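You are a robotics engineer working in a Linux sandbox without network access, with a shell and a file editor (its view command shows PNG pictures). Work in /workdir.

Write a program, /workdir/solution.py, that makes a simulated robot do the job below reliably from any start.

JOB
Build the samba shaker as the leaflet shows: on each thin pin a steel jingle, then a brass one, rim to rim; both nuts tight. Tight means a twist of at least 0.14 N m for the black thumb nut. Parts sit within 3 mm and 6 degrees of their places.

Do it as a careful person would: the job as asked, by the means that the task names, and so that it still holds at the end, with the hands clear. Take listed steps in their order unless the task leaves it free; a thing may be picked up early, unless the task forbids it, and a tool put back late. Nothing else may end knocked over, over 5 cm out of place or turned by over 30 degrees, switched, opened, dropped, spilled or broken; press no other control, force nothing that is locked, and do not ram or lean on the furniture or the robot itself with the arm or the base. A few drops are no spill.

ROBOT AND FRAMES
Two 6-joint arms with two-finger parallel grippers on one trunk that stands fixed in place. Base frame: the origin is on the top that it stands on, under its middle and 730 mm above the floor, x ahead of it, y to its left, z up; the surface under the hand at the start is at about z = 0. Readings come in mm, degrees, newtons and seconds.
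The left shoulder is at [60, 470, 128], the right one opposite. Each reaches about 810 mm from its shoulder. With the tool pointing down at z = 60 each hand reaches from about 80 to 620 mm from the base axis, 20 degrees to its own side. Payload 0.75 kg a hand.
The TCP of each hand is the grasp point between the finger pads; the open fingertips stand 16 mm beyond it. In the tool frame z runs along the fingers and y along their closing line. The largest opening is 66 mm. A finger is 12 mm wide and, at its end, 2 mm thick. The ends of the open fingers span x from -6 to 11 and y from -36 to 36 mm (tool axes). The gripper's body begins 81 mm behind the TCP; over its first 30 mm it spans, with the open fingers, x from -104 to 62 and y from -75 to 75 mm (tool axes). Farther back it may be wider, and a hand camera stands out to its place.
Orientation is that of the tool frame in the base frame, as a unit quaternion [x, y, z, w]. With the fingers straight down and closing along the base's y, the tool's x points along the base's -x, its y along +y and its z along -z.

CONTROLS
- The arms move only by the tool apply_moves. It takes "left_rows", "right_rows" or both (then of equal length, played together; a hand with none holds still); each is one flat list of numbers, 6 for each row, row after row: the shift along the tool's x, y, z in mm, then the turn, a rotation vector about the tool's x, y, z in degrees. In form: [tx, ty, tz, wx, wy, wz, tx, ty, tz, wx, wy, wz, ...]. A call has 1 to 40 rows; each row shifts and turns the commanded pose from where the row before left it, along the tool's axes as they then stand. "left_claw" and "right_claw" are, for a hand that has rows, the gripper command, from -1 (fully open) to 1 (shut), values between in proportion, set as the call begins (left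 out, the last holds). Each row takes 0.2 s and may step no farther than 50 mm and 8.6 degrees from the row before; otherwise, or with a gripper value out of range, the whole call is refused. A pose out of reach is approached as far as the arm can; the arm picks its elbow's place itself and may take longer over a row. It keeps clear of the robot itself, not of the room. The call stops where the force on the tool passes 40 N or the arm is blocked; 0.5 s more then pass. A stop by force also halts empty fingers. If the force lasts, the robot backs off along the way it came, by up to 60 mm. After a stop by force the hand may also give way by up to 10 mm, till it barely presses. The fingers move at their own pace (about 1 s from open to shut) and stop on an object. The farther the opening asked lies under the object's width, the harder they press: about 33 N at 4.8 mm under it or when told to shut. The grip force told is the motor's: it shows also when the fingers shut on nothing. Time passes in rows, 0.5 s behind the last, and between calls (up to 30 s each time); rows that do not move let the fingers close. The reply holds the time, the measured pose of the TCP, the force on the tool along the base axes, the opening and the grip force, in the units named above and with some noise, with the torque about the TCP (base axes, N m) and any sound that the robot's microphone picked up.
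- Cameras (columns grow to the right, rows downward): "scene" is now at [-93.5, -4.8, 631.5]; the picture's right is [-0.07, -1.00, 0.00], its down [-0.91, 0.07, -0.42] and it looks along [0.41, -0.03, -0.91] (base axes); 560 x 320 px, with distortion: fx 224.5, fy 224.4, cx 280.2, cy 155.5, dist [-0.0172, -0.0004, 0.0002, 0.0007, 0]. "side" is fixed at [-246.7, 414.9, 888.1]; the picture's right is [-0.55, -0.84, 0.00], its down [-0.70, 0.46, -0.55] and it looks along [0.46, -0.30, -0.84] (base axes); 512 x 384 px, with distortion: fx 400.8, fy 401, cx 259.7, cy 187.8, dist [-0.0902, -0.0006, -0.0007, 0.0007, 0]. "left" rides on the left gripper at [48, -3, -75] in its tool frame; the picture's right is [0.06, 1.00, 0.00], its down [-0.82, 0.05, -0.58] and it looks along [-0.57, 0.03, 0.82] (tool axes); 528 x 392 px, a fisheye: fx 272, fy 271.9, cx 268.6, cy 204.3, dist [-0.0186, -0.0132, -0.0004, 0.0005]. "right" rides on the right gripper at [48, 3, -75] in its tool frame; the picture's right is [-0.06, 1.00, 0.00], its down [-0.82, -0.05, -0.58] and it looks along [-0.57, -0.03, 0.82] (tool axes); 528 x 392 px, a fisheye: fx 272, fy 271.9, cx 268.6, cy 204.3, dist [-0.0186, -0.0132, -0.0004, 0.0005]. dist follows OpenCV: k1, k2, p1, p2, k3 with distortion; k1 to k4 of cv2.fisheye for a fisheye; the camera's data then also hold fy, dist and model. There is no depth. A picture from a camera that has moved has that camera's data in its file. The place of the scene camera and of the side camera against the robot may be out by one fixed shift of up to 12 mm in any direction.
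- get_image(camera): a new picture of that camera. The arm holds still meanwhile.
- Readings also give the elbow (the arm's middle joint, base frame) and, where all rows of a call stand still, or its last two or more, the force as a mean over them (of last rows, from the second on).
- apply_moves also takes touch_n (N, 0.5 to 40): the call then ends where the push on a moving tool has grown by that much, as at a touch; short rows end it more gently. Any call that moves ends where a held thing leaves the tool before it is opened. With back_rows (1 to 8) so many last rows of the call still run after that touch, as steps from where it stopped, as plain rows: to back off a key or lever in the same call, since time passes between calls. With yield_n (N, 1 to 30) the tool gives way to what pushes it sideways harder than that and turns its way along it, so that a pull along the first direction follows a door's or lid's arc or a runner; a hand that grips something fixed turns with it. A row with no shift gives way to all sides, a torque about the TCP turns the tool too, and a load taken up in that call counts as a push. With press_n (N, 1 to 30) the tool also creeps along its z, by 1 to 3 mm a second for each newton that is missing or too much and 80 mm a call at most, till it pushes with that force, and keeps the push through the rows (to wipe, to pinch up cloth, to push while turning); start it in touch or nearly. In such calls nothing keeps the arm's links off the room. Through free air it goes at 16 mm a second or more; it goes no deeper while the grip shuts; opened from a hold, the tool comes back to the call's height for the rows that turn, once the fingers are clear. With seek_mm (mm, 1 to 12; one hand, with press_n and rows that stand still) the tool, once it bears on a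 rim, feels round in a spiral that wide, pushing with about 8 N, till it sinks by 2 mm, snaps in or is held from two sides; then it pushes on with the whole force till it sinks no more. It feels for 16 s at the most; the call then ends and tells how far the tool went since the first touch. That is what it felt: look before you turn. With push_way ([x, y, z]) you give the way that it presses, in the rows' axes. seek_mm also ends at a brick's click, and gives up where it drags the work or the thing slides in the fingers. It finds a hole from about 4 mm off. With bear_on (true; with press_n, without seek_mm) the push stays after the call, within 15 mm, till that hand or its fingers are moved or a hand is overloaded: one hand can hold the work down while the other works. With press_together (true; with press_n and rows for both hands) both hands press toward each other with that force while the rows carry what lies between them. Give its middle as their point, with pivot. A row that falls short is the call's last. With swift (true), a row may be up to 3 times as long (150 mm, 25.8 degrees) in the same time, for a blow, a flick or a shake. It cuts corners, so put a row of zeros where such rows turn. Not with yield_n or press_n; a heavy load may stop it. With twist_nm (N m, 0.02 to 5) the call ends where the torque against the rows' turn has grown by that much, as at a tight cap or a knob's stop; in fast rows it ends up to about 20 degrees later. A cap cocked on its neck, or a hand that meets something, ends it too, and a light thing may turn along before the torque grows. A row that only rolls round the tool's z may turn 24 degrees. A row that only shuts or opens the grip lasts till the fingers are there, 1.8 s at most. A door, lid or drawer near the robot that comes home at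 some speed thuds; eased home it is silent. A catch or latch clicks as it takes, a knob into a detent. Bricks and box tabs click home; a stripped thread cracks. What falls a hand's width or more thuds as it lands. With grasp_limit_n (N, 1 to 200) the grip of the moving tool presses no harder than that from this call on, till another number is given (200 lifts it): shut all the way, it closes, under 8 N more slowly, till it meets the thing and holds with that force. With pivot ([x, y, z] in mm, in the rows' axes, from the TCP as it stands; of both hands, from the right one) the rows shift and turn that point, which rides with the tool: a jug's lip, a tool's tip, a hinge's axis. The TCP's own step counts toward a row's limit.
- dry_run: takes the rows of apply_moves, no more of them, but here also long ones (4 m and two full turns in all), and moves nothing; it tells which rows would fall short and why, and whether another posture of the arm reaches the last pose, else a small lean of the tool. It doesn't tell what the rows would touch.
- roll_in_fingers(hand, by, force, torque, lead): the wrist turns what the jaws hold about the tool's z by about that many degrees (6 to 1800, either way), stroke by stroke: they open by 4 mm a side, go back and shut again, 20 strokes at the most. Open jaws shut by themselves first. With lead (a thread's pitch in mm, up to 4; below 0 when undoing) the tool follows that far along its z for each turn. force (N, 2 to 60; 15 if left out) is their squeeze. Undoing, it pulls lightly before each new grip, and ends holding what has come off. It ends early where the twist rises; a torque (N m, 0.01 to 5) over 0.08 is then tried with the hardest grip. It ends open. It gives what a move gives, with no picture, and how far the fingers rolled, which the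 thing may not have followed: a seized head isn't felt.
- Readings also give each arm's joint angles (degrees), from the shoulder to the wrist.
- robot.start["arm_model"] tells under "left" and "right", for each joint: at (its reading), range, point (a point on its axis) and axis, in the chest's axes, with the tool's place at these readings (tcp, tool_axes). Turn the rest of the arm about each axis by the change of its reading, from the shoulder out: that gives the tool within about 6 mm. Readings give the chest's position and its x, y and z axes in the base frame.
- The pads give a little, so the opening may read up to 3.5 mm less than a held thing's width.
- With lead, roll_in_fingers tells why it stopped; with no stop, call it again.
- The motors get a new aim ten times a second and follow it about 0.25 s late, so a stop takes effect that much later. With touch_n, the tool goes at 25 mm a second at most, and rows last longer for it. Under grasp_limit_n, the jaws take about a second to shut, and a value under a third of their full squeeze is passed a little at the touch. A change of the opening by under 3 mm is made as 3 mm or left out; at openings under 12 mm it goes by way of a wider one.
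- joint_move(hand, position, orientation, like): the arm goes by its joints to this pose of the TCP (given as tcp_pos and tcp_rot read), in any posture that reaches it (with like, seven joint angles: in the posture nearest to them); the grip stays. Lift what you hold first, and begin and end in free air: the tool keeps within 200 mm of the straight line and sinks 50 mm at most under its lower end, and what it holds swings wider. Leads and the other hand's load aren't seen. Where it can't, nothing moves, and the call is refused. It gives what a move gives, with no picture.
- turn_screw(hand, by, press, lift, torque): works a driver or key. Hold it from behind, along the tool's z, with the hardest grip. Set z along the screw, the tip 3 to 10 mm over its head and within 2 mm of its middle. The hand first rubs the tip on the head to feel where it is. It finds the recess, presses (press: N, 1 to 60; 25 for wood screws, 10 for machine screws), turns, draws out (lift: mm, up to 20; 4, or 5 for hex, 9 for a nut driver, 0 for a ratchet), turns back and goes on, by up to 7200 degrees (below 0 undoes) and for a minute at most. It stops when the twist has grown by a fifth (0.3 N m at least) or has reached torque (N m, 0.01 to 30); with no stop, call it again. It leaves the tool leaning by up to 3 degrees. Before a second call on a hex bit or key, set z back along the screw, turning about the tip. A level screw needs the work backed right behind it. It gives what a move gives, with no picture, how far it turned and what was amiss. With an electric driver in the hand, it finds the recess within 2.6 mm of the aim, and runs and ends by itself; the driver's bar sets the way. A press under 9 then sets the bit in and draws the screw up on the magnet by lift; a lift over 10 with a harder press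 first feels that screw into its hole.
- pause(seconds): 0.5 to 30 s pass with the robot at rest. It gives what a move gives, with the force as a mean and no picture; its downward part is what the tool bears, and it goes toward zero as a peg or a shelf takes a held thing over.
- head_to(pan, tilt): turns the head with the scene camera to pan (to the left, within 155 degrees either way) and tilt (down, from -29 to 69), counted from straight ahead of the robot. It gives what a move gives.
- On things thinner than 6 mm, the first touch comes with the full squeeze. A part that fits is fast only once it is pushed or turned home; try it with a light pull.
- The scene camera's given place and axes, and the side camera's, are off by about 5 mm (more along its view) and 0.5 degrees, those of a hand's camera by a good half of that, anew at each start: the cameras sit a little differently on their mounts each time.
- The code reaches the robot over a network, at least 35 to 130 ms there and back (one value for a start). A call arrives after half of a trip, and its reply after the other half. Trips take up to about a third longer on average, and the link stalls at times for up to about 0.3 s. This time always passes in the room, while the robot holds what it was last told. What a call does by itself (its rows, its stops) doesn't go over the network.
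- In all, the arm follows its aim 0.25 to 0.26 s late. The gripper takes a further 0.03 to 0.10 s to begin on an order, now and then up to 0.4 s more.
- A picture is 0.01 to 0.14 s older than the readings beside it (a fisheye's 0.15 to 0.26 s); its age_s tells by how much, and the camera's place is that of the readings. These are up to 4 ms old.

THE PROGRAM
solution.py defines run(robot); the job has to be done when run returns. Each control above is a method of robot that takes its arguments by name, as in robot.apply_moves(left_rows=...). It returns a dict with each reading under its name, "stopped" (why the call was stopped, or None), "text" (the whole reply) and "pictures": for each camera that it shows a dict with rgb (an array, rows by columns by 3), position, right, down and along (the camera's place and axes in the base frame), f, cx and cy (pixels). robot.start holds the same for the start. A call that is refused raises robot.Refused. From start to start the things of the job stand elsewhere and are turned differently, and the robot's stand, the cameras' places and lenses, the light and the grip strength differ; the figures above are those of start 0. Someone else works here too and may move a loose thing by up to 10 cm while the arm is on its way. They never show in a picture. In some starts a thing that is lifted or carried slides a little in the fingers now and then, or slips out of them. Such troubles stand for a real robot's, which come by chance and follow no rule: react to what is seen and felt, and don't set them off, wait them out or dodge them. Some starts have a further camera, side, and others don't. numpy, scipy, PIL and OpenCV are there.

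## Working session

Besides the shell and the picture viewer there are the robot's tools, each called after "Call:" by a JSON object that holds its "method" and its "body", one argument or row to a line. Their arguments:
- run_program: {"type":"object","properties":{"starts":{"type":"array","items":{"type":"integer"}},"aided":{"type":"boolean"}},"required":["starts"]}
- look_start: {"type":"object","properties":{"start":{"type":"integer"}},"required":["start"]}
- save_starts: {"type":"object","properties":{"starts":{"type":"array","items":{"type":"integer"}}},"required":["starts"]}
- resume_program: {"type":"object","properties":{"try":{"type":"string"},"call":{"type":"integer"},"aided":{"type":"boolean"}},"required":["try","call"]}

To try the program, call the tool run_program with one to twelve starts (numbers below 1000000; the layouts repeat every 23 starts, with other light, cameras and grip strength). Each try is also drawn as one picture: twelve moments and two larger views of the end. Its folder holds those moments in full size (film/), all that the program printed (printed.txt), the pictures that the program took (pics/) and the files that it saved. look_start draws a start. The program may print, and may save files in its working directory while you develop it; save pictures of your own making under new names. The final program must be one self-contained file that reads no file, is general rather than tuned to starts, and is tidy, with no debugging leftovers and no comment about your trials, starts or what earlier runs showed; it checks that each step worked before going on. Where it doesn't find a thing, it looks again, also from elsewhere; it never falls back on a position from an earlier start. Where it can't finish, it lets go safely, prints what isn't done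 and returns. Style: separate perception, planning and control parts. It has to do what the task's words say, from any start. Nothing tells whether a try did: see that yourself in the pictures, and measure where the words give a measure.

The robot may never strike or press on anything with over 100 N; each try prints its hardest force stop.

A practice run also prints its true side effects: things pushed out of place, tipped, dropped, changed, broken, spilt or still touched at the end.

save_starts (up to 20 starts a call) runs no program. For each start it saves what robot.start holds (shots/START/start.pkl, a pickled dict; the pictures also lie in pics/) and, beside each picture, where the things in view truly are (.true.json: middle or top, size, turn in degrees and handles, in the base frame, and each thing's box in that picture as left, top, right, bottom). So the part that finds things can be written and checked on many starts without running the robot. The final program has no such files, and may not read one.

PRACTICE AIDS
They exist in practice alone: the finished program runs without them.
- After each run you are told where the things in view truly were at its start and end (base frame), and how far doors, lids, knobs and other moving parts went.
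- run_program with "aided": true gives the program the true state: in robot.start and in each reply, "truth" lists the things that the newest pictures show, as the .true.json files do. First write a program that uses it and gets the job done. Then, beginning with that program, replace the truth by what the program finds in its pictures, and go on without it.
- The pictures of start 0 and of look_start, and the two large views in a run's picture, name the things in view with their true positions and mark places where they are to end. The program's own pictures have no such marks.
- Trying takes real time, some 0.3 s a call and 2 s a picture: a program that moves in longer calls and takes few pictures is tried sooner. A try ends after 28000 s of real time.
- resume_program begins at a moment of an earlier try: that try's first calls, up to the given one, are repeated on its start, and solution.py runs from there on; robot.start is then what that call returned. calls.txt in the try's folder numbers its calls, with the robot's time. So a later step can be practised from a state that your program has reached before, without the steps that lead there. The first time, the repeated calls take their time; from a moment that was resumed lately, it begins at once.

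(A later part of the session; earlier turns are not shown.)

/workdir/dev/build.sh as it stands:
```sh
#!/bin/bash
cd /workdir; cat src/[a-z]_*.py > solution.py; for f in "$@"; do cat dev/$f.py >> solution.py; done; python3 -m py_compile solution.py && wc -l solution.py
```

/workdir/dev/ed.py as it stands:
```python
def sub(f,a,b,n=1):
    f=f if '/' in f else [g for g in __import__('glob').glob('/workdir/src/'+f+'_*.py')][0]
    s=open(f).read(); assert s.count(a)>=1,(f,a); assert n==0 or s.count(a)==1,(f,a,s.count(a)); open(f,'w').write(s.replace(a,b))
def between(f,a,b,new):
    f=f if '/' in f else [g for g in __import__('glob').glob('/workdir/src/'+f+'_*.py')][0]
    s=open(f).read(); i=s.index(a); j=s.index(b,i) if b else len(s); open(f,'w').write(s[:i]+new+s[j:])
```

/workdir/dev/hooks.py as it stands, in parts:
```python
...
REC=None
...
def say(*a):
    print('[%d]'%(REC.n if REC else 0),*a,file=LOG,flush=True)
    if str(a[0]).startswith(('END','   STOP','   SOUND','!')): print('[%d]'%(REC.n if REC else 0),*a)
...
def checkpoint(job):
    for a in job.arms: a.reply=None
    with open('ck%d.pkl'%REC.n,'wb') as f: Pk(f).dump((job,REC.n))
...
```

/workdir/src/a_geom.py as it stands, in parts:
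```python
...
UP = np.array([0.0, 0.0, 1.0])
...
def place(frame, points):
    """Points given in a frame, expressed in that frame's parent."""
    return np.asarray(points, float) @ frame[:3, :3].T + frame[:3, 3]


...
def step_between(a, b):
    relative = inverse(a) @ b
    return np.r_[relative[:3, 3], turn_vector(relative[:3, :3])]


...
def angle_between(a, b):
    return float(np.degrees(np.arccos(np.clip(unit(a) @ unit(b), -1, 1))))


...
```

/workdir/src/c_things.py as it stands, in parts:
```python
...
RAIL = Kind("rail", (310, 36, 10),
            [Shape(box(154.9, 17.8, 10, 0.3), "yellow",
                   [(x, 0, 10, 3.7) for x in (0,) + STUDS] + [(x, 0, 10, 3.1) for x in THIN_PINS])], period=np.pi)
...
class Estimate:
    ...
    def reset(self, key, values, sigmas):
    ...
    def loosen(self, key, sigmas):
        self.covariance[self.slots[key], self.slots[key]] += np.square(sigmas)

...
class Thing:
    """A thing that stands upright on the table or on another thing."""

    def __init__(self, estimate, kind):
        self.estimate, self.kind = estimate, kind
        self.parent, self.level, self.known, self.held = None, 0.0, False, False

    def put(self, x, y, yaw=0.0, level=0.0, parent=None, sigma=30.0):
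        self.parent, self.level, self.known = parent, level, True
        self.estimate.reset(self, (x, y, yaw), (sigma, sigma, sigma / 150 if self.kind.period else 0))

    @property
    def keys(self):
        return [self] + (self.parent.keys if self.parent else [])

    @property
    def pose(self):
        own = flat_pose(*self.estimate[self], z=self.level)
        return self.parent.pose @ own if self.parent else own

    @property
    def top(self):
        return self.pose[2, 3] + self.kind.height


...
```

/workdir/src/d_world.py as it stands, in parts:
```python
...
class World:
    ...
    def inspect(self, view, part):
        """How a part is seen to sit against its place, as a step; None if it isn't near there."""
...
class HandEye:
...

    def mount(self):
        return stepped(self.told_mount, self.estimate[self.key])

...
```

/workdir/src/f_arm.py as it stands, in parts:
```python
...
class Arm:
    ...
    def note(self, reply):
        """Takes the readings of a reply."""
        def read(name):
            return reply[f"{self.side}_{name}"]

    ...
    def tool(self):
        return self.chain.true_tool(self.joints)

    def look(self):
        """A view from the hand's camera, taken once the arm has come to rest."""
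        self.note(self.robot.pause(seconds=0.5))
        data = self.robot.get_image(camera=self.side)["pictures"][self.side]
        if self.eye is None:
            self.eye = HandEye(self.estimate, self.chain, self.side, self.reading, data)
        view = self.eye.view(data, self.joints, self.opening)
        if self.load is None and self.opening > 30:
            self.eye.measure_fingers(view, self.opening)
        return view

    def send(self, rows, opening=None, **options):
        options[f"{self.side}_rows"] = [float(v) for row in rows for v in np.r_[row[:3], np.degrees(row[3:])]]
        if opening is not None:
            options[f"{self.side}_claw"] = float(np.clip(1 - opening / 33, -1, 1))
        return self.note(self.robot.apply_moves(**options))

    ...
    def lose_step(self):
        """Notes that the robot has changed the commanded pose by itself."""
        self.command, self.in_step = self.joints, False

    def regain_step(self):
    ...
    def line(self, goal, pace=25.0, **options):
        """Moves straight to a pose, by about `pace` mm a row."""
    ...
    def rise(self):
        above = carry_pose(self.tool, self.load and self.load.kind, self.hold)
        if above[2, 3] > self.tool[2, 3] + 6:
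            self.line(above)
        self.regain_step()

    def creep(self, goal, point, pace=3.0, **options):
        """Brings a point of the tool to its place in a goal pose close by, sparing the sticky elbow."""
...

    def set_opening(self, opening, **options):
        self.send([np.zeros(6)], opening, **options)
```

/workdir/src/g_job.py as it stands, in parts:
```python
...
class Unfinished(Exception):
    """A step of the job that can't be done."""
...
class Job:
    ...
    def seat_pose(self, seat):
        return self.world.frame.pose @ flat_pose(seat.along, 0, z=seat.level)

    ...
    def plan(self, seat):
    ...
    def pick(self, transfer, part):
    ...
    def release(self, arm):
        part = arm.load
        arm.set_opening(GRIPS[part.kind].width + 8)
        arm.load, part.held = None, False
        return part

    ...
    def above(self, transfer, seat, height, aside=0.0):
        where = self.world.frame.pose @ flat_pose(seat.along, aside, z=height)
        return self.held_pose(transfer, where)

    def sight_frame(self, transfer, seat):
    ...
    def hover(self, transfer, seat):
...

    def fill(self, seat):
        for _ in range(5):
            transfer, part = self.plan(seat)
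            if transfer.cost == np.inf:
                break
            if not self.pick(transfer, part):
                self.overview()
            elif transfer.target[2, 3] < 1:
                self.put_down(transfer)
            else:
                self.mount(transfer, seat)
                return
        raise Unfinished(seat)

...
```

```bash
cd /workdir; cut -c1-420 $(ls -d runs/* | tail -1)/log.txt | grep -v "settle\|creep\|z 8[0-9]\|z 9[0-9]"
```

```text
[630] PLAN t=0 rail at +0 mm along the frame cost 3.0 left tilt 0 from [281.   45.2   0. ] head 274 272 to [152.3  27.   42. ]
[633]    look left z 109  peg 1.00  | rai 1.00 [-0.3  0.1  0.6] | fra 0.93 [-0.7  0.4  0. ] | spa 0.97 [ 0.3  2.1 -0.1] | spa 0.92 [ 0.1 -1.   0.2] | spa 0.86 [-0.1 -0.1 -0.1]
[633] frame [151.6  28.2  92. ]
[636]    look left z 104  peg 0.92  | rai 0.95 [ 0.9 -0.1  0.6] | fra 0.82 [ 0.7  0.  -0.3] | spa 0.89 [-1.1  0.8  0.3]
[639]    look left z 43  peg 0.96  | rai 0.96 [0.4 0.3 0.8] | fra!!! 0.43 [-0.5  0.   0.9] | spa 0.92 [-0.8  0.3  0.8]
[642]    opening 0 -> 35.5
[648]    look left z 103 hold 0.85 [ 3.1  0.2 16.1] tilt [ 0.6 -0.2] peg 0.93  | fra 1.00 [-0.3 -0.  -0.1] | spa 0.85 [ 0.8 -0.   0.2] | spa 0.81 [ 0.  -0.  -0.1]
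[648] frame [151.6  28.5  91.9]
[665] OFFSET 0 0 0 [-0.45, -0.05, 67.49, 0.41, -0.32, 0.17]
[666] crept [-1.03, -0.41, 63.63, 0.17, -0.39, 0.07]
[667]    STOPPED apply_moves stopped in row 2 (left hand): it sank and bears again, or is held from two sides; the commanded pose is now the measured one
[667]    TEXT ["left joints allow a turn about the tool's z of: [160.0, -190.0]", 'the left tool went since the first touch: [0.0, -2.1, -21.1]', 'stopped in row 2 (left hand): it sank and bears again, or is held from two sides; the commanded pose is now the measured one']
[667] sought [-3.0, -0.34, 42.69, 0.49, -1.22, -0.18] [ 0.7 -1.4  1.9] t 741.6
[669]    look left z 58 hold 0.90 [ 2.9  0.2 15.4] tilt [ 1.4 -0.3] peg 0.96 
[669] seen [-3.22, -0.32, 43.01, 0.4, -0.27, -0.16]
[670]    push [-1.4 -3.   6. ] F [ 0.   0.1 -3.3]
[674] frame [151.5  28.2  91.9]
[689] OFFSET -2.5 0 0 [-2.41, 0.69, 68.37, -0.27, 0.48, -0.36]
[690] crept [-4.29, -1.62, 63.22, -0.18, 0.71, 0.26]
[691]    STOPPED apply_moves stopped in row 2 (left hand): it sank and bears again, or is held from two sides; the commanded pose is now the measured one
[691]    TEXT ["left joints allow a turn about the tool's z of: [160.0, -180.0]", 'the left tool went since the first touch: [-0.2, 2.9, -20.5]', 'stopped in row 2 (left hand): it sank and bears again, or is held from two sides; the commanded pose is now the measured one']
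[691] sought [-0.71, -1.86, 42.6, -0.31, -0.82, 0.18] [ 0.4 -1.1  1.4] t 766.4
[693]    look left z 58 hold 0.84 [ 3.6  0.2 15.2] tilt [ 2.2 -0.3] 
[693] seen [-0.75, -1.85, 42.69, -0.4, -0.11, -0.03]
[694]    push [ 2.3 -3.6  9.1] F [ 0.  -0.5 -3.5]
[698] frame [151.5  28.   91.8]
[708] OFFSET 0 2.5 0 [-0.01, 2.53, 66.74, -0.32, -0.67, 0.08]
[709] crept [-0.55, 2.63, 64.05, -0.21, -0.77, -0.49]
[710]    STOPPED apply_moves stopped in row 2 (left hand): it sank and bears again, or is held from two sides; the commanded pose is now the measured one
[710]    TEXT ["left joints allow a turn about the tool's z of: [160.0, -180.0]", 'the left tool went since the first touch: [4.1, -5.0, -21.9]', 'stopped in row 2 (left hand): it sank and bears again, or is held from two sides; the commanded pose is now the measured one']
[710] sought [-5.2, -1.31, 42.43, 0.15, -2.17, -0.22] [ 0.1 -1.5  2.4] t 794.0
[712]    look left z 57 hold 0.86 [ 3.4  0.2 14.9] tilt [ 4.8 -0.4] peg 0.93 
[712] seen [-5.59, -0.72, 42.83, 0.17, -0.08, -0.38]
[713]    push [ 0.6 -2.4  7.9] F [ 0.8 -0.5 -2.3]
[729] frame [151.9  27.1  91.9]
[744] OFFSET 0 0 1.0 [-0.52, 0.23, 68.71, -0.49, 0.43, 0.93]
[745] crept [-0.69, -0.54, 64.28, -0.43, 0.03, 1.08]
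[746]    TEXT ["left joints allow a turn about the tool's z of: [160.0, -180.0]", 'the left tool went since the first touch: [7.1, 5.6, -0.6]']
[746] sought [4.94, -7.75, 63.78, 0.02, -0.28, 0.93] [-2.6  7.5  7.1] t 864.1
[748]    look left z 78 hold 0.86 [ 3.4  0.3 14.6] tilt [ 5.1 -0.4] 
[748] seen [4.63, -7.85, 64.12, -0.01, -0.12, 0.82]
[749]    push [ 2.9 -4.   1.4] F [ 0.4 -0.5 -3.4]
[759] frame [153.2  16.2  92. ]
[776] OFFSET 1.5 -1.5 -0.7 [1.53, -1.66, 68.3, 0.35, 0.13, -0.58]
[777] crept [1.37, -1.41, 61.57, 0.66, -0.54, -0.74]
[778]    STOPPED apply_moves stopped in row 2 (left hand): it sank and bears again, or is held from two sides; the commanded pose is now the measured one
[778]    TEXT ["left joints allow a turn about the tool's z of: [160.0, -190.0]", 'the left tool went since the first touch: [-7.7, 0.0, -11.3]', 'stopped in row 2 (left hand): it sank and bears again, or is held from two sides; the commanded pose is now the measured one']
[778] sought [-0.18, 5.77, 42.42, 0.41, 0.88, -1.81] [-0.2 -1.4  1.8] t 916.1
[780]    look left z 57 hold 0.90 [ 3.3  0.3 14.2] tilt [ 4.6 -0.5] peg 0.93 
[780] seen [-0.09, 5.86, 42.73, 0.34, -0.07, -1.91]
[781]    push [ 1.3 -1.8  8.5] F [ 0.4 -1.1 -3.7]
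[781] END robot t 919 real 387 cpu 10
```

```bash
cd /workdir && python3 - <<'EOF'
exec(open('dev/ed.py').read())
sub('f','''        self.command, self.in_step = self.joints, False
''','''        self.command, self.in_step = self.joints + self.lead + self.slack, False
''')
sub('f','''    def set_opening(self''','''    def seek(self, width):
        """Feels round for the hole under a held part that bears on a pin, and pushes it home."""
        self.send([np.zeros(6)] * 2, press_n=4, seek_mm=width, push_way=[float(v) for v in -self.tool[2, :3]])
        self.lose_step()

    def set_opening(self''')
sub('f','''    def look(self):''','''    @property
    def load_pose(self):
        return self.tool @ self.hold

    def look(self):''')
between('g','    def mount(self','    def fill(','''    def slip_on(self, transfer, seat):
        """Lowers the held part over its pin and tells whether it got down to its seat."""
        arm, frame = transfer.arm, self.world.frame
        touch = seat.pin_top - seat.kind.mouth
        depth = 4 + np.linalg.norm(arm.tool[:3, 3] - arm.chain.shoulder) / 160
        arm.creep(self.above(transfer, seat, touch - depth), place(arm.hold, UP * seat.kind.mouth), free=False)
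        if arm.load_pose[2, 3] < touch - depth / 2:
            arm.line(self.above(transfer, seat, seat.level + 2), 6, free=False)
        for _ in range(2):
            before = arm.load_pose[2, 3]
            if before < seat.level + 7.5:
                break
            arm.seek(3)
            self.world.estimate.loosen(frame, (4, 4, 0.02))
            if arm.load_pose[2, 3] > before - 3:
                break
        self.world.estimate.loosen(frame, (1, 1, 0.006))
        return arm.load_pose[2, 3] < seat.level + 7.5

    def mount(self, transfer, seat):
        arm = transfer.arm
        for attempt in range(4):
            self.sight_frame(transfer, seat)
            self.hover(transfer, seat)
            if self.slip_on(transfer, seat):
                break
        else:
            raise Unfinished(seat)
        seat.part = self.release(arm)
        seat.part.put(seat.along, 0, level=seat.level, parent=self.world.frame, sigma=0.6)
        if seat.kind is RAIL:
            self.world.estimate.reset(seat.part, 0, (0.5, 0.5, 0.003))
        arm.rise()
        self.world.inspect(self.look(arm), seat.part)

''')
EOF
cat > dev/x1.py <<'EOF'
def experiment(job):
    W=job.world; W.estimate.loosen(W.frame,(2,2,.01))
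    if job.seats[11].part is None: job.fill(job.seats[11])
    checkpoint(job)
    seat=job.seats[12]; tr,part=job.plan(seat); arm=tr.arm
    say('picked',job.pick(tr,part))
    def rel(): s=step_between(job.seat_pose(seat),arm.load_pose); return np.round(s[:3],1).tolist(), 'tilt %.1f'%angle_between(arm.load_pose[:3,2],UP),'F',arm.force,'M',arm.reply[arm.side+'_moment'],'roll %.0f'%np.degrees(arm.joints[5]),'open',arm.opening,'t',REC.t
    job.sight_frame(tr,seat); job.hover(tr,seat); say(*rel()); checkpoint(job)
    arm.creep(job.above(tr,seat,58),arm.hold[:3,3],2,free=False); say(*rel()); job.look(arm)
    arm.send([np.r_[0,0,0,0,0,np.radians(20)]]*7,press_n=3,twist_nm=0.15); say('turned',*rel()); job.look(arm)
    for k in range(3):
        arm.note(job.robot.roll_in_fingers(hand=arm.side,by=720,lead=1.0,force=15,torque=0.05)); say('rolled',*rel()); job.look(arm)
EOF
dev/build.sh hooks x1; tail -2 runs/012_start0/calls.txt
```

```text
1523 solution.py
780 917.2 s get_image
781 919.1 s apply_moves
```

Call:
{"method": "resume_program", "body": {
  "try": "009_start0",
  "call": 630
}}

```text
start 0: the program ran to its end; ended at 952 s after 80 calls; force stops 0; side effects: shaker rail is still touched; picture: runs/013_start0/film.png
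truly, at the start (base frame, mm): green shaker frame middle [161.0, 28.0, 32.0], turned -89.0 degrees; steel jingle middle [250.0, 341.0, 28.0], turned -82.0 degrees; steel jingle middle [328.0, 352.0, 28.0], turned -82.0 degrees; steel jingle middle [262.0, 264.0, 28.0], turned -82.0 degrees; steel jingle middle [339.0, 275.0, 28.0], turned -82.0 degrees; brass jingle middle [232.0, -213.0, 23.0], turned -89.0 degrees; brass jingle middle [310.0, -211.0, 23.0], turned -89.0 degrees; brass jingle middle [234.0, -291.0, 23.0], turned -89.0 degrees; brass jingle middle [312.0, -289.0, 23.0], turned -89.0 degrees; red spacer middle [97.0, 279.0, 15.0], turned -53.0 degrees; red spacer middle [340.0, 80.0, 15.0], turned 118.0 degrees; red spacer middle [294.0, -365.0, 15.0], turned 46.0 degrees; yellow top rail middle [286.0, 45.0, 5.0], turned -86.0 degrees; black thumb nut middle [163.0, -361.0, 10.0], turned -109.0 degrees; black thumb nut middle [70.0, 40.0, 10.0], turned -79.0 degrees; shaker leaflet middle [495.0, -55.0, 133.0], turned -92.0 degrees
truly, at the end (base frame, mm): green shaker frame middle [124.0, 36.0, 32.0], turned -74.0 degrees; steel jingle middle [150.0, -55.0, 16.0], turned -111.0 degrees; steel jingle middle [113.0, 74.0, 16.0], turned -135.0 degrees; steel jingle middle [134.0, -2.0, 16.0], turned -100.0 degrees; brass jingle middle [113.0, 75.0, 23.0], turned -36.0 degrees; brass jingle middle [97.0, 128.0, 23.0], turned -25.0 degrees; brass jingle middle [150.0, -55.0, 23.0], turned 15.0 degrees; brass jingle middle [135.0, -2.0, 23.0], turned 27.0 degrees; red spacer middle [124.0, 36.0, 27.0], turned -42.0 degrees; red spacer middle [87.0, 166.0, 27.0], turned 105.0 degrees; red spacer middle [161.0, -94.0, 27.0], turned 113.0 degrees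; yellow top rail middle [125.0, 37.0, 47.0], turned -74.0 degrees; black thumb nut middle [161.0, -94.0, 66.0], turned 83.0 degrees; black thumb nut middle [70.0, 40.0, 10.0], turned -79.0 degrees; jingle peg board middle [273.0, -253.0, 16.0], turned -90.0 degrees; shaker leaflet middle [495.0, -55.0, 133.0], turned -92.0 degrees
[661]    STOPPED apply_moves stopped in row 2 (left hand): it sank and bears again, or is held from two sides; the commanded pose is now the measured one
[702]    STOPPED roll_in_fingers the twist at the wrist rose to the torque asked for
[705]    STOPPED roll_in_fingers the twist at the wrist rose to the torque asked for
[708]    STOPPED roll_in_fingers the twist at the wrist rose to the torque asked for
[710] END robot t 952 real 410 cpu 5
```

```bash
cd /workdir; cut -c1-520 $(ls -d runs/* | tail -1)/log.txt | tail -n +7
```

```text
[644]    look left z 99 hold 0.91 [ 4.9  0.2 16.2] tilt [ 0.1 -0.2] peg 0.96  | fra 0.68 [0.7 0.1 0.1] | spa 0.89 [-0.9 -0.3  0.2]
[647]    look left z 104 hold 0.84 [ 5.2  0.2 16.1] tilt [ 0.1 -0.3] peg 0.85  | fra 0.96 [-0.2 -0.2  0. ] | spa 0.76 [1.  0.1 0.2] | spa 0.90 [-0.1 -0.4  0.1]
[651]    look left z 88 hold 0.91 [ 5.2  0.2 16. ] tilt [ 0.1 -0.3] peg 0.97 
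[659]    settle False 8 [ 1.1 -1.3 -1.4] rot [-0.1 -0.3  0. ]
[660]    creep [ 0.7 -1.4  8. ] rot [ 0.3 -0.1  0.5] F [-1.   5.6  6.9]
[661]    STOPPED apply_moves stopped in row 2 (left hand): it sank and bears again, or is held from two sides; the commanded pose is now the measured one
[661]    TEXT ["left joints allow a turn about the tool's z of: [160.0, -180.0]", 'the left tool went since the first touch: [0.6, -1.1, -21.7]', 'stopped in row 2 (left hand): it sank and bears again, or is held from two sides; the commanded pose is now the measured one']
[662]    opening 44 -> 43.5
[666]    look left z 101  peg 0.87  | rai 0.88 [ 1.  -2.5  0.5]
[666]    inspect 0.87 [ 0.2  0.   0.8 -0.  -0.2  0. ]
[666] PLAN t=737 thumb nut at -135 mm along the frame cost 1.5 right tilt 0 from [ 167.6 -364.7    0. ] head 44 75 to [ 157.1 -108.6   52. ]
[670]    look right z 105  peg 0.97 
[670]    measure thu 1.00 [-7.7  5.2 -0.3]
[673]    look right z 56  peg 0.88 
[673]    measure thu 0.94 [ 0.9  0.4 -0.7]
[674]    settle True 0 [-0.8 -0.5 -0.6] rot [-0.2 -0.  -0.2]
[678]    settle True 3 [ 0.4 -0.2 -0.3] rot [0.2 0.  0. ]
[679]    opening 0 -> 20.8
[682]    look right z 110 hold 0.95 [ 1.6  0.3 25.4] tilt [0.1 0.1] peg 0.94 
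[682] picked True
[685]    look right z 103 hold 0.79 [ 1.4  0.2 25.8] tilt [0.1 0.1] peg 0.98  | fra 0.93 [-0.4  0.1 -0.3] | rai 0.64 [ 0.1 -0.6  0.4]
[690]    look right z 99 hold 0.70 [ 1.3  0.3 26.1] tilt [0.  0.1] peg 0.84  | peg 0.92  | fra 0.53 [-0.1  0.7  0.1] | rai 0.96 [ 0.5 -0.4  0.1]
[695]    settle True 5 [ 0.3  0.1 -0.3] rot [ 0.1 -0.3  0.4]
[695] [0.1, -0.3, 16.7] tilt 0.3 F [-0.3  3.7 -0.6] M [0.0, -0.01, -0.04] roll -2 open 20.8 t 776.6
[696]    creep [0.4 0.3 3.4] rot [-0.6 -0.1 -0.2] F [-0.9 -2.1  4.6]
[696] [0.3, -0.4, 9.4] tilt 0.6 F [-0.9 -2.1  4.6] M [-0.16, 0.01, 0.08] roll -1 open 20.8 t 778.4
[698]    look right z 86 hold 0.76 [-1.1  0.3 30.2] tilt [-3. -0.] peg 0.84  | peg 0.98  | fra 0.53 [0.  0.7 0.1] | rai 0.95 [ 0.4 -0.1  0.2]
[699]    TEXT ["right joints allow a turn about the tool's z of: [30.0, -310.0]"]
[699] turned [0.3, -3.1, -0.4] tilt 2.4 F [-0.2 -0.9  7.4] M [-0.09, 0.2, 0.1] roll 138 open 20.8 t 781.8
[701]    look right z 82 hold 0.38 [-0.7  1.1 31.6] tilt [-14.7  -8.9] peg 0.89  | rai!!! 0.80 [1.  0.3 0.3]
[702]    STOPPED roll_in_fingers the twist at the wrist rose to the torque asked for
[702]    TEXT ['fingers rolled: 25.0', 'strokes: 2', 'stopped: the twist at the wrist rose to the torque asked for']
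[702] rolled [2.3, -2.1, -13.3] tilt 2.9 F [ 0.3  1.  -0.4] M [-0.02, 0.03, 0.01] roll 122 open 65.9 t 843.9
[704]    look right z 69 hold 0.14 [ 0.2  3.  26.9] tilt [-14.3 -18.3] peg 0.88  | fra!!! 0.02 [ 1.3 -0.1  0.3] | rai!!! 0.00 [ 0. -0.  0.]
[705]    STOPPED roll_in_fingers the twist at the wrist rose to the torque asked for
[705]    TEXT ['fingers rolled: 21.0', 'strokes: 2', 'stopped: the twist at the wrist rose to the torque asked for']
[705] rolled [6.3, -7.9, -13.8] tilt 4.2 F [0.7 2.  0.5] M [-0.07, -0.02, -0.07] roll 51 open 65.9 t 903.6
[707]    look right z 68 hold 0.03 [-1.6  0.5 25.9] tilt [-3.1  0.4] fra!!! 0.03 [-0.4 -0.1  0.2] | rai!!! 0.02 [-0.2 -0.  -0. ]
[708]    STOPPED roll_in_fingers the twist at the wrist rose to the torque asked for
[708]    TEXT ['fingers rolled: 21.0', 'strokes: 2', 'stopped: the twist at the wrist rose to the torque asked for']
[708] rolled [13.0, -11.1, -14.1] tilt 4.2 F [0.2 1.5 0.8] M [-0.04, 0.04, 0.03] roll 69 open 65.6 t 950.5
[710]    look right z 68 hold 0.51 [ 5.5  1.6 19.3] tilt [-0.2 -3. ] fra!!! 0.02 [0.7 0.  0.1] | rai!!! 0.02 [-2.7 -0.1 -1. ]
[710] END robot t 952 real 410 cpu 5
```

```bash
cd /workdir && wc -l src/*.py dev/hooks.py dev/x1.py && cat src/f_arm.py
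```

```text
   76 src/a_geom.py
  296 src/b_picture.py
  227 src/c_things.py
  230 src/d_world.py
  188 src/e_plan.py
  144 src/f_arm.py
  258 src/g_job.py
   92 dev/hooks.py
   12 dev/x1.py
 1523 total


# ======================================================================================
# CONTROL: one arm, moved in its true pose with the joints' friction made up for
# ======================================================================================


class Mishap(Exception):
    """Something went otherwise than planned; the step can be tried again."""


class Arm:
    PLAY = np.radians([0.28, 0.5, 0.45, 0.15, 0.15, 0.35])

    def __init__(self, robot, side, estimate):
        self.robot, self.side, self.estimate = robot, side, estimate
        self.chain = Chain(estimate, robot.start, side)
        self.eye = None
        self.load, self.hold = None, None
        self.note(robot.start)
        self.command, self.lead, self.slack = self.joints, np.zeros(6), np.zeros(6)
        self.in_step = False

    def note(self, reply):
        """Takes the readings of a reply."""
        def read(name):
            return reply[f"{self.side}_{name}"]

        self.reading = pose(read("tcp_pos"), Rotation.from_quat(read("tcp_rot")).as_matrix())
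        self.joints = self.chain.solve(self.reading, np.radians(read("joint angles"))[Chain.JOINTS])
        self.opening, self.force = read("grip_width"), np.array(read("contact_force"))
        self.reply = reply
        return reply

    @property
    def tool(self):
        return self.chain.true_tool(self.joints)

    @property
    def load_pose(self):
        return self.tool @ self.hold

    def look(self):
        """A view from the hand's camera, taken once the arm has come to rest."""
        self.note(self.robot.pause(seconds=0.5))
        data = self.robot.get_image(camera=self.side)["pictures"][self.side]
        if self.eye is None:
            self.eye = HandEye(self.estimate, self.chain, self.side, self.reading, data)
        view = self.eye.view(data, self.joints, self.opening)
        if self.load is None and self.opening > 30:
            self.eye.measure_fingers(view, self.opening)
        return view

    def send(self, rows, opening=None, **options):
        options[f"{self.side}_rows"] = [float(v) for row in rows for v in np.r_[row[:3], np.degrees(row[3:])]]
        if opening is not None:
            options[f"{self.side}_claw"] = float(np.clip(1 - opening / 33, -1, 1))
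        return self.note(self.robot.apply_moves(**options))

    def drive(self, postures, free=True, **options):
        """Moves through postures; `free` tells that nothing is touched on the way."""
        rows, last = [], self.joints
        for joints in postures:
            self.slack = np.where(abs(joints - last) > 1e-4, np.sign(joints - last) * self.PLAY, self.slack)
            command, last = joints + self.lead + self.slack, joints
            step = step_between(self.chain.forward(self.command), self.chain.forward(command))
            count = int(max(np.linalg.norm(step[:3]) / 45, np.linalg.norm(step[3:]) / 0.135)) + 1
            tools = [self.chain.forward(c) for c in np.linspace(self.command, command, count + 1)]
            rows += [step_between(a, b) for a, b in zip(tools, tools[1:])]
            self.command = command
        for first in range(0, len(rows), 40):
            reply = self.send(rows[first:first + 40], **options)
            if reply["stopped"]:
                self.lose_step()
                raise Mishap(reply["stopped"])
        if free:
            self.lead = np.clip(self.command - self.joints - self.slack, -0.04, 0.04)

    def lose_step(self):
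        """Notes that the robot has changed the commanded pose by itself."""
        self.command, self.in_step = self.joints + self.lead + self.slack, False

    def regain_step(self):
        """Sets the commanded pose anew, in free air."""
        if not self.in_step:
            self.command, self.lead, self.slack = self.joints, np.zeros(6), np.zeros(6)
            tool = self.chain.forward(self.command)
            self.note(self.robot.joint_move(hand=self.side, position=[float(v) for v in tool[:3, 3]],
                                            orientation=[float(v) for v in Rotation.from_matrix(tool[:3, :3]).as_quat()]))
            self.lead, self.in_step = self.command - self.joints, True

    def line(self, goal, pace=25.0, **options):
        """Moves straight to a pose, by about `pace` mm a row."""
        start, joints, postures = self.tool, self.joints, []
        step = step_between(start, goal)
        count = int(max(np.linalg.norm(step[:3]) / pace, np.linalg.norm(step[3:]) / 0.1)) + 1
        for share in np.arange(1, count + 1) / count:
            joints = self.chain.solve(stepped(start, share * step), joints, self.chain.true_tool)
            postures.append(joints)
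        self.drive(postures, **options)

    def travel(self, room, goal, **options):
        """Rises clear of the things on the table and swings round to a pose."""
        self.rise()
        points = hand_points(self.opening)
        if self.load is not None:
            points = np.vstack([points, place(self.hold, self.load.kind.shape.vertices[::4])])
        self.drive(plan_route(self.chain, room, self.joints, goal, points), **options)

    def rise(self):
        above = carry_pose(self.tool, self.load and self.load.kind, self.hold)
        if above[2, 3] > self.tool[2, 3] + 6:
            self.line(above)
        self.regain_step()

    def creep(self, goal, point, pace=3.0, **options):
        """Brings a point of the tool to its place in a goal pose close by, sparing the sticky elbow."""
        start, postures = place(self.tool, point), [self.joints]
        way = place(goal, point) - start
        count = int(np.linalg.norm(way) / pace) + 1
        for share in np.arange(1, count + 1) / count:
            postures.append(self.chain.aim_point(postures[-1], point, start + share * way, goal))
        self.drive(postures[1:], **options)

    def settle(self, goal, point, tolerance=0.6, height_tolerance=2.0, yaw_tolerance=0.03, tries=8):
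        """Works a point of the tool onto its place in a goal pose; what is near enough is left alone."""
        for _ in range(tries):
            tool = self.tool
            miss, yaw = place(goal, point) - place(tool, point), turn_vector(goal[:3, :3] @ tool[:3, :3].T)[2]
            level, square = abs(miss[2]) < height_tolerance, abs(yaw) < yaw_tolerance
            if np.hypot(*miss[:2]) < tolerance and level and square:
                return True
            change = self.chain.aim_point(self.joints, point, place(goal, point) - UP * miss[2] * level, goal) - self.joints
            change *= (np.hypot(*miss[:2]) > tolerance / 2, not level, 0, 0, 1, not square)
            self.drive([self.joints + change])
        return False

    def seek(self, width):
        """Feels round for the hole under a held part that bears on a pin, and pushes it home."""
        self.send([np.zeros(6)] * 2, press_n=4, seek_mm=width, push_way=[float(v) for v in -self.tool[2, :3]])
        self.lose_step()

    def set_opening(self, opening, **options):
        self.send([np.zeros(6)], opening, **options)
```

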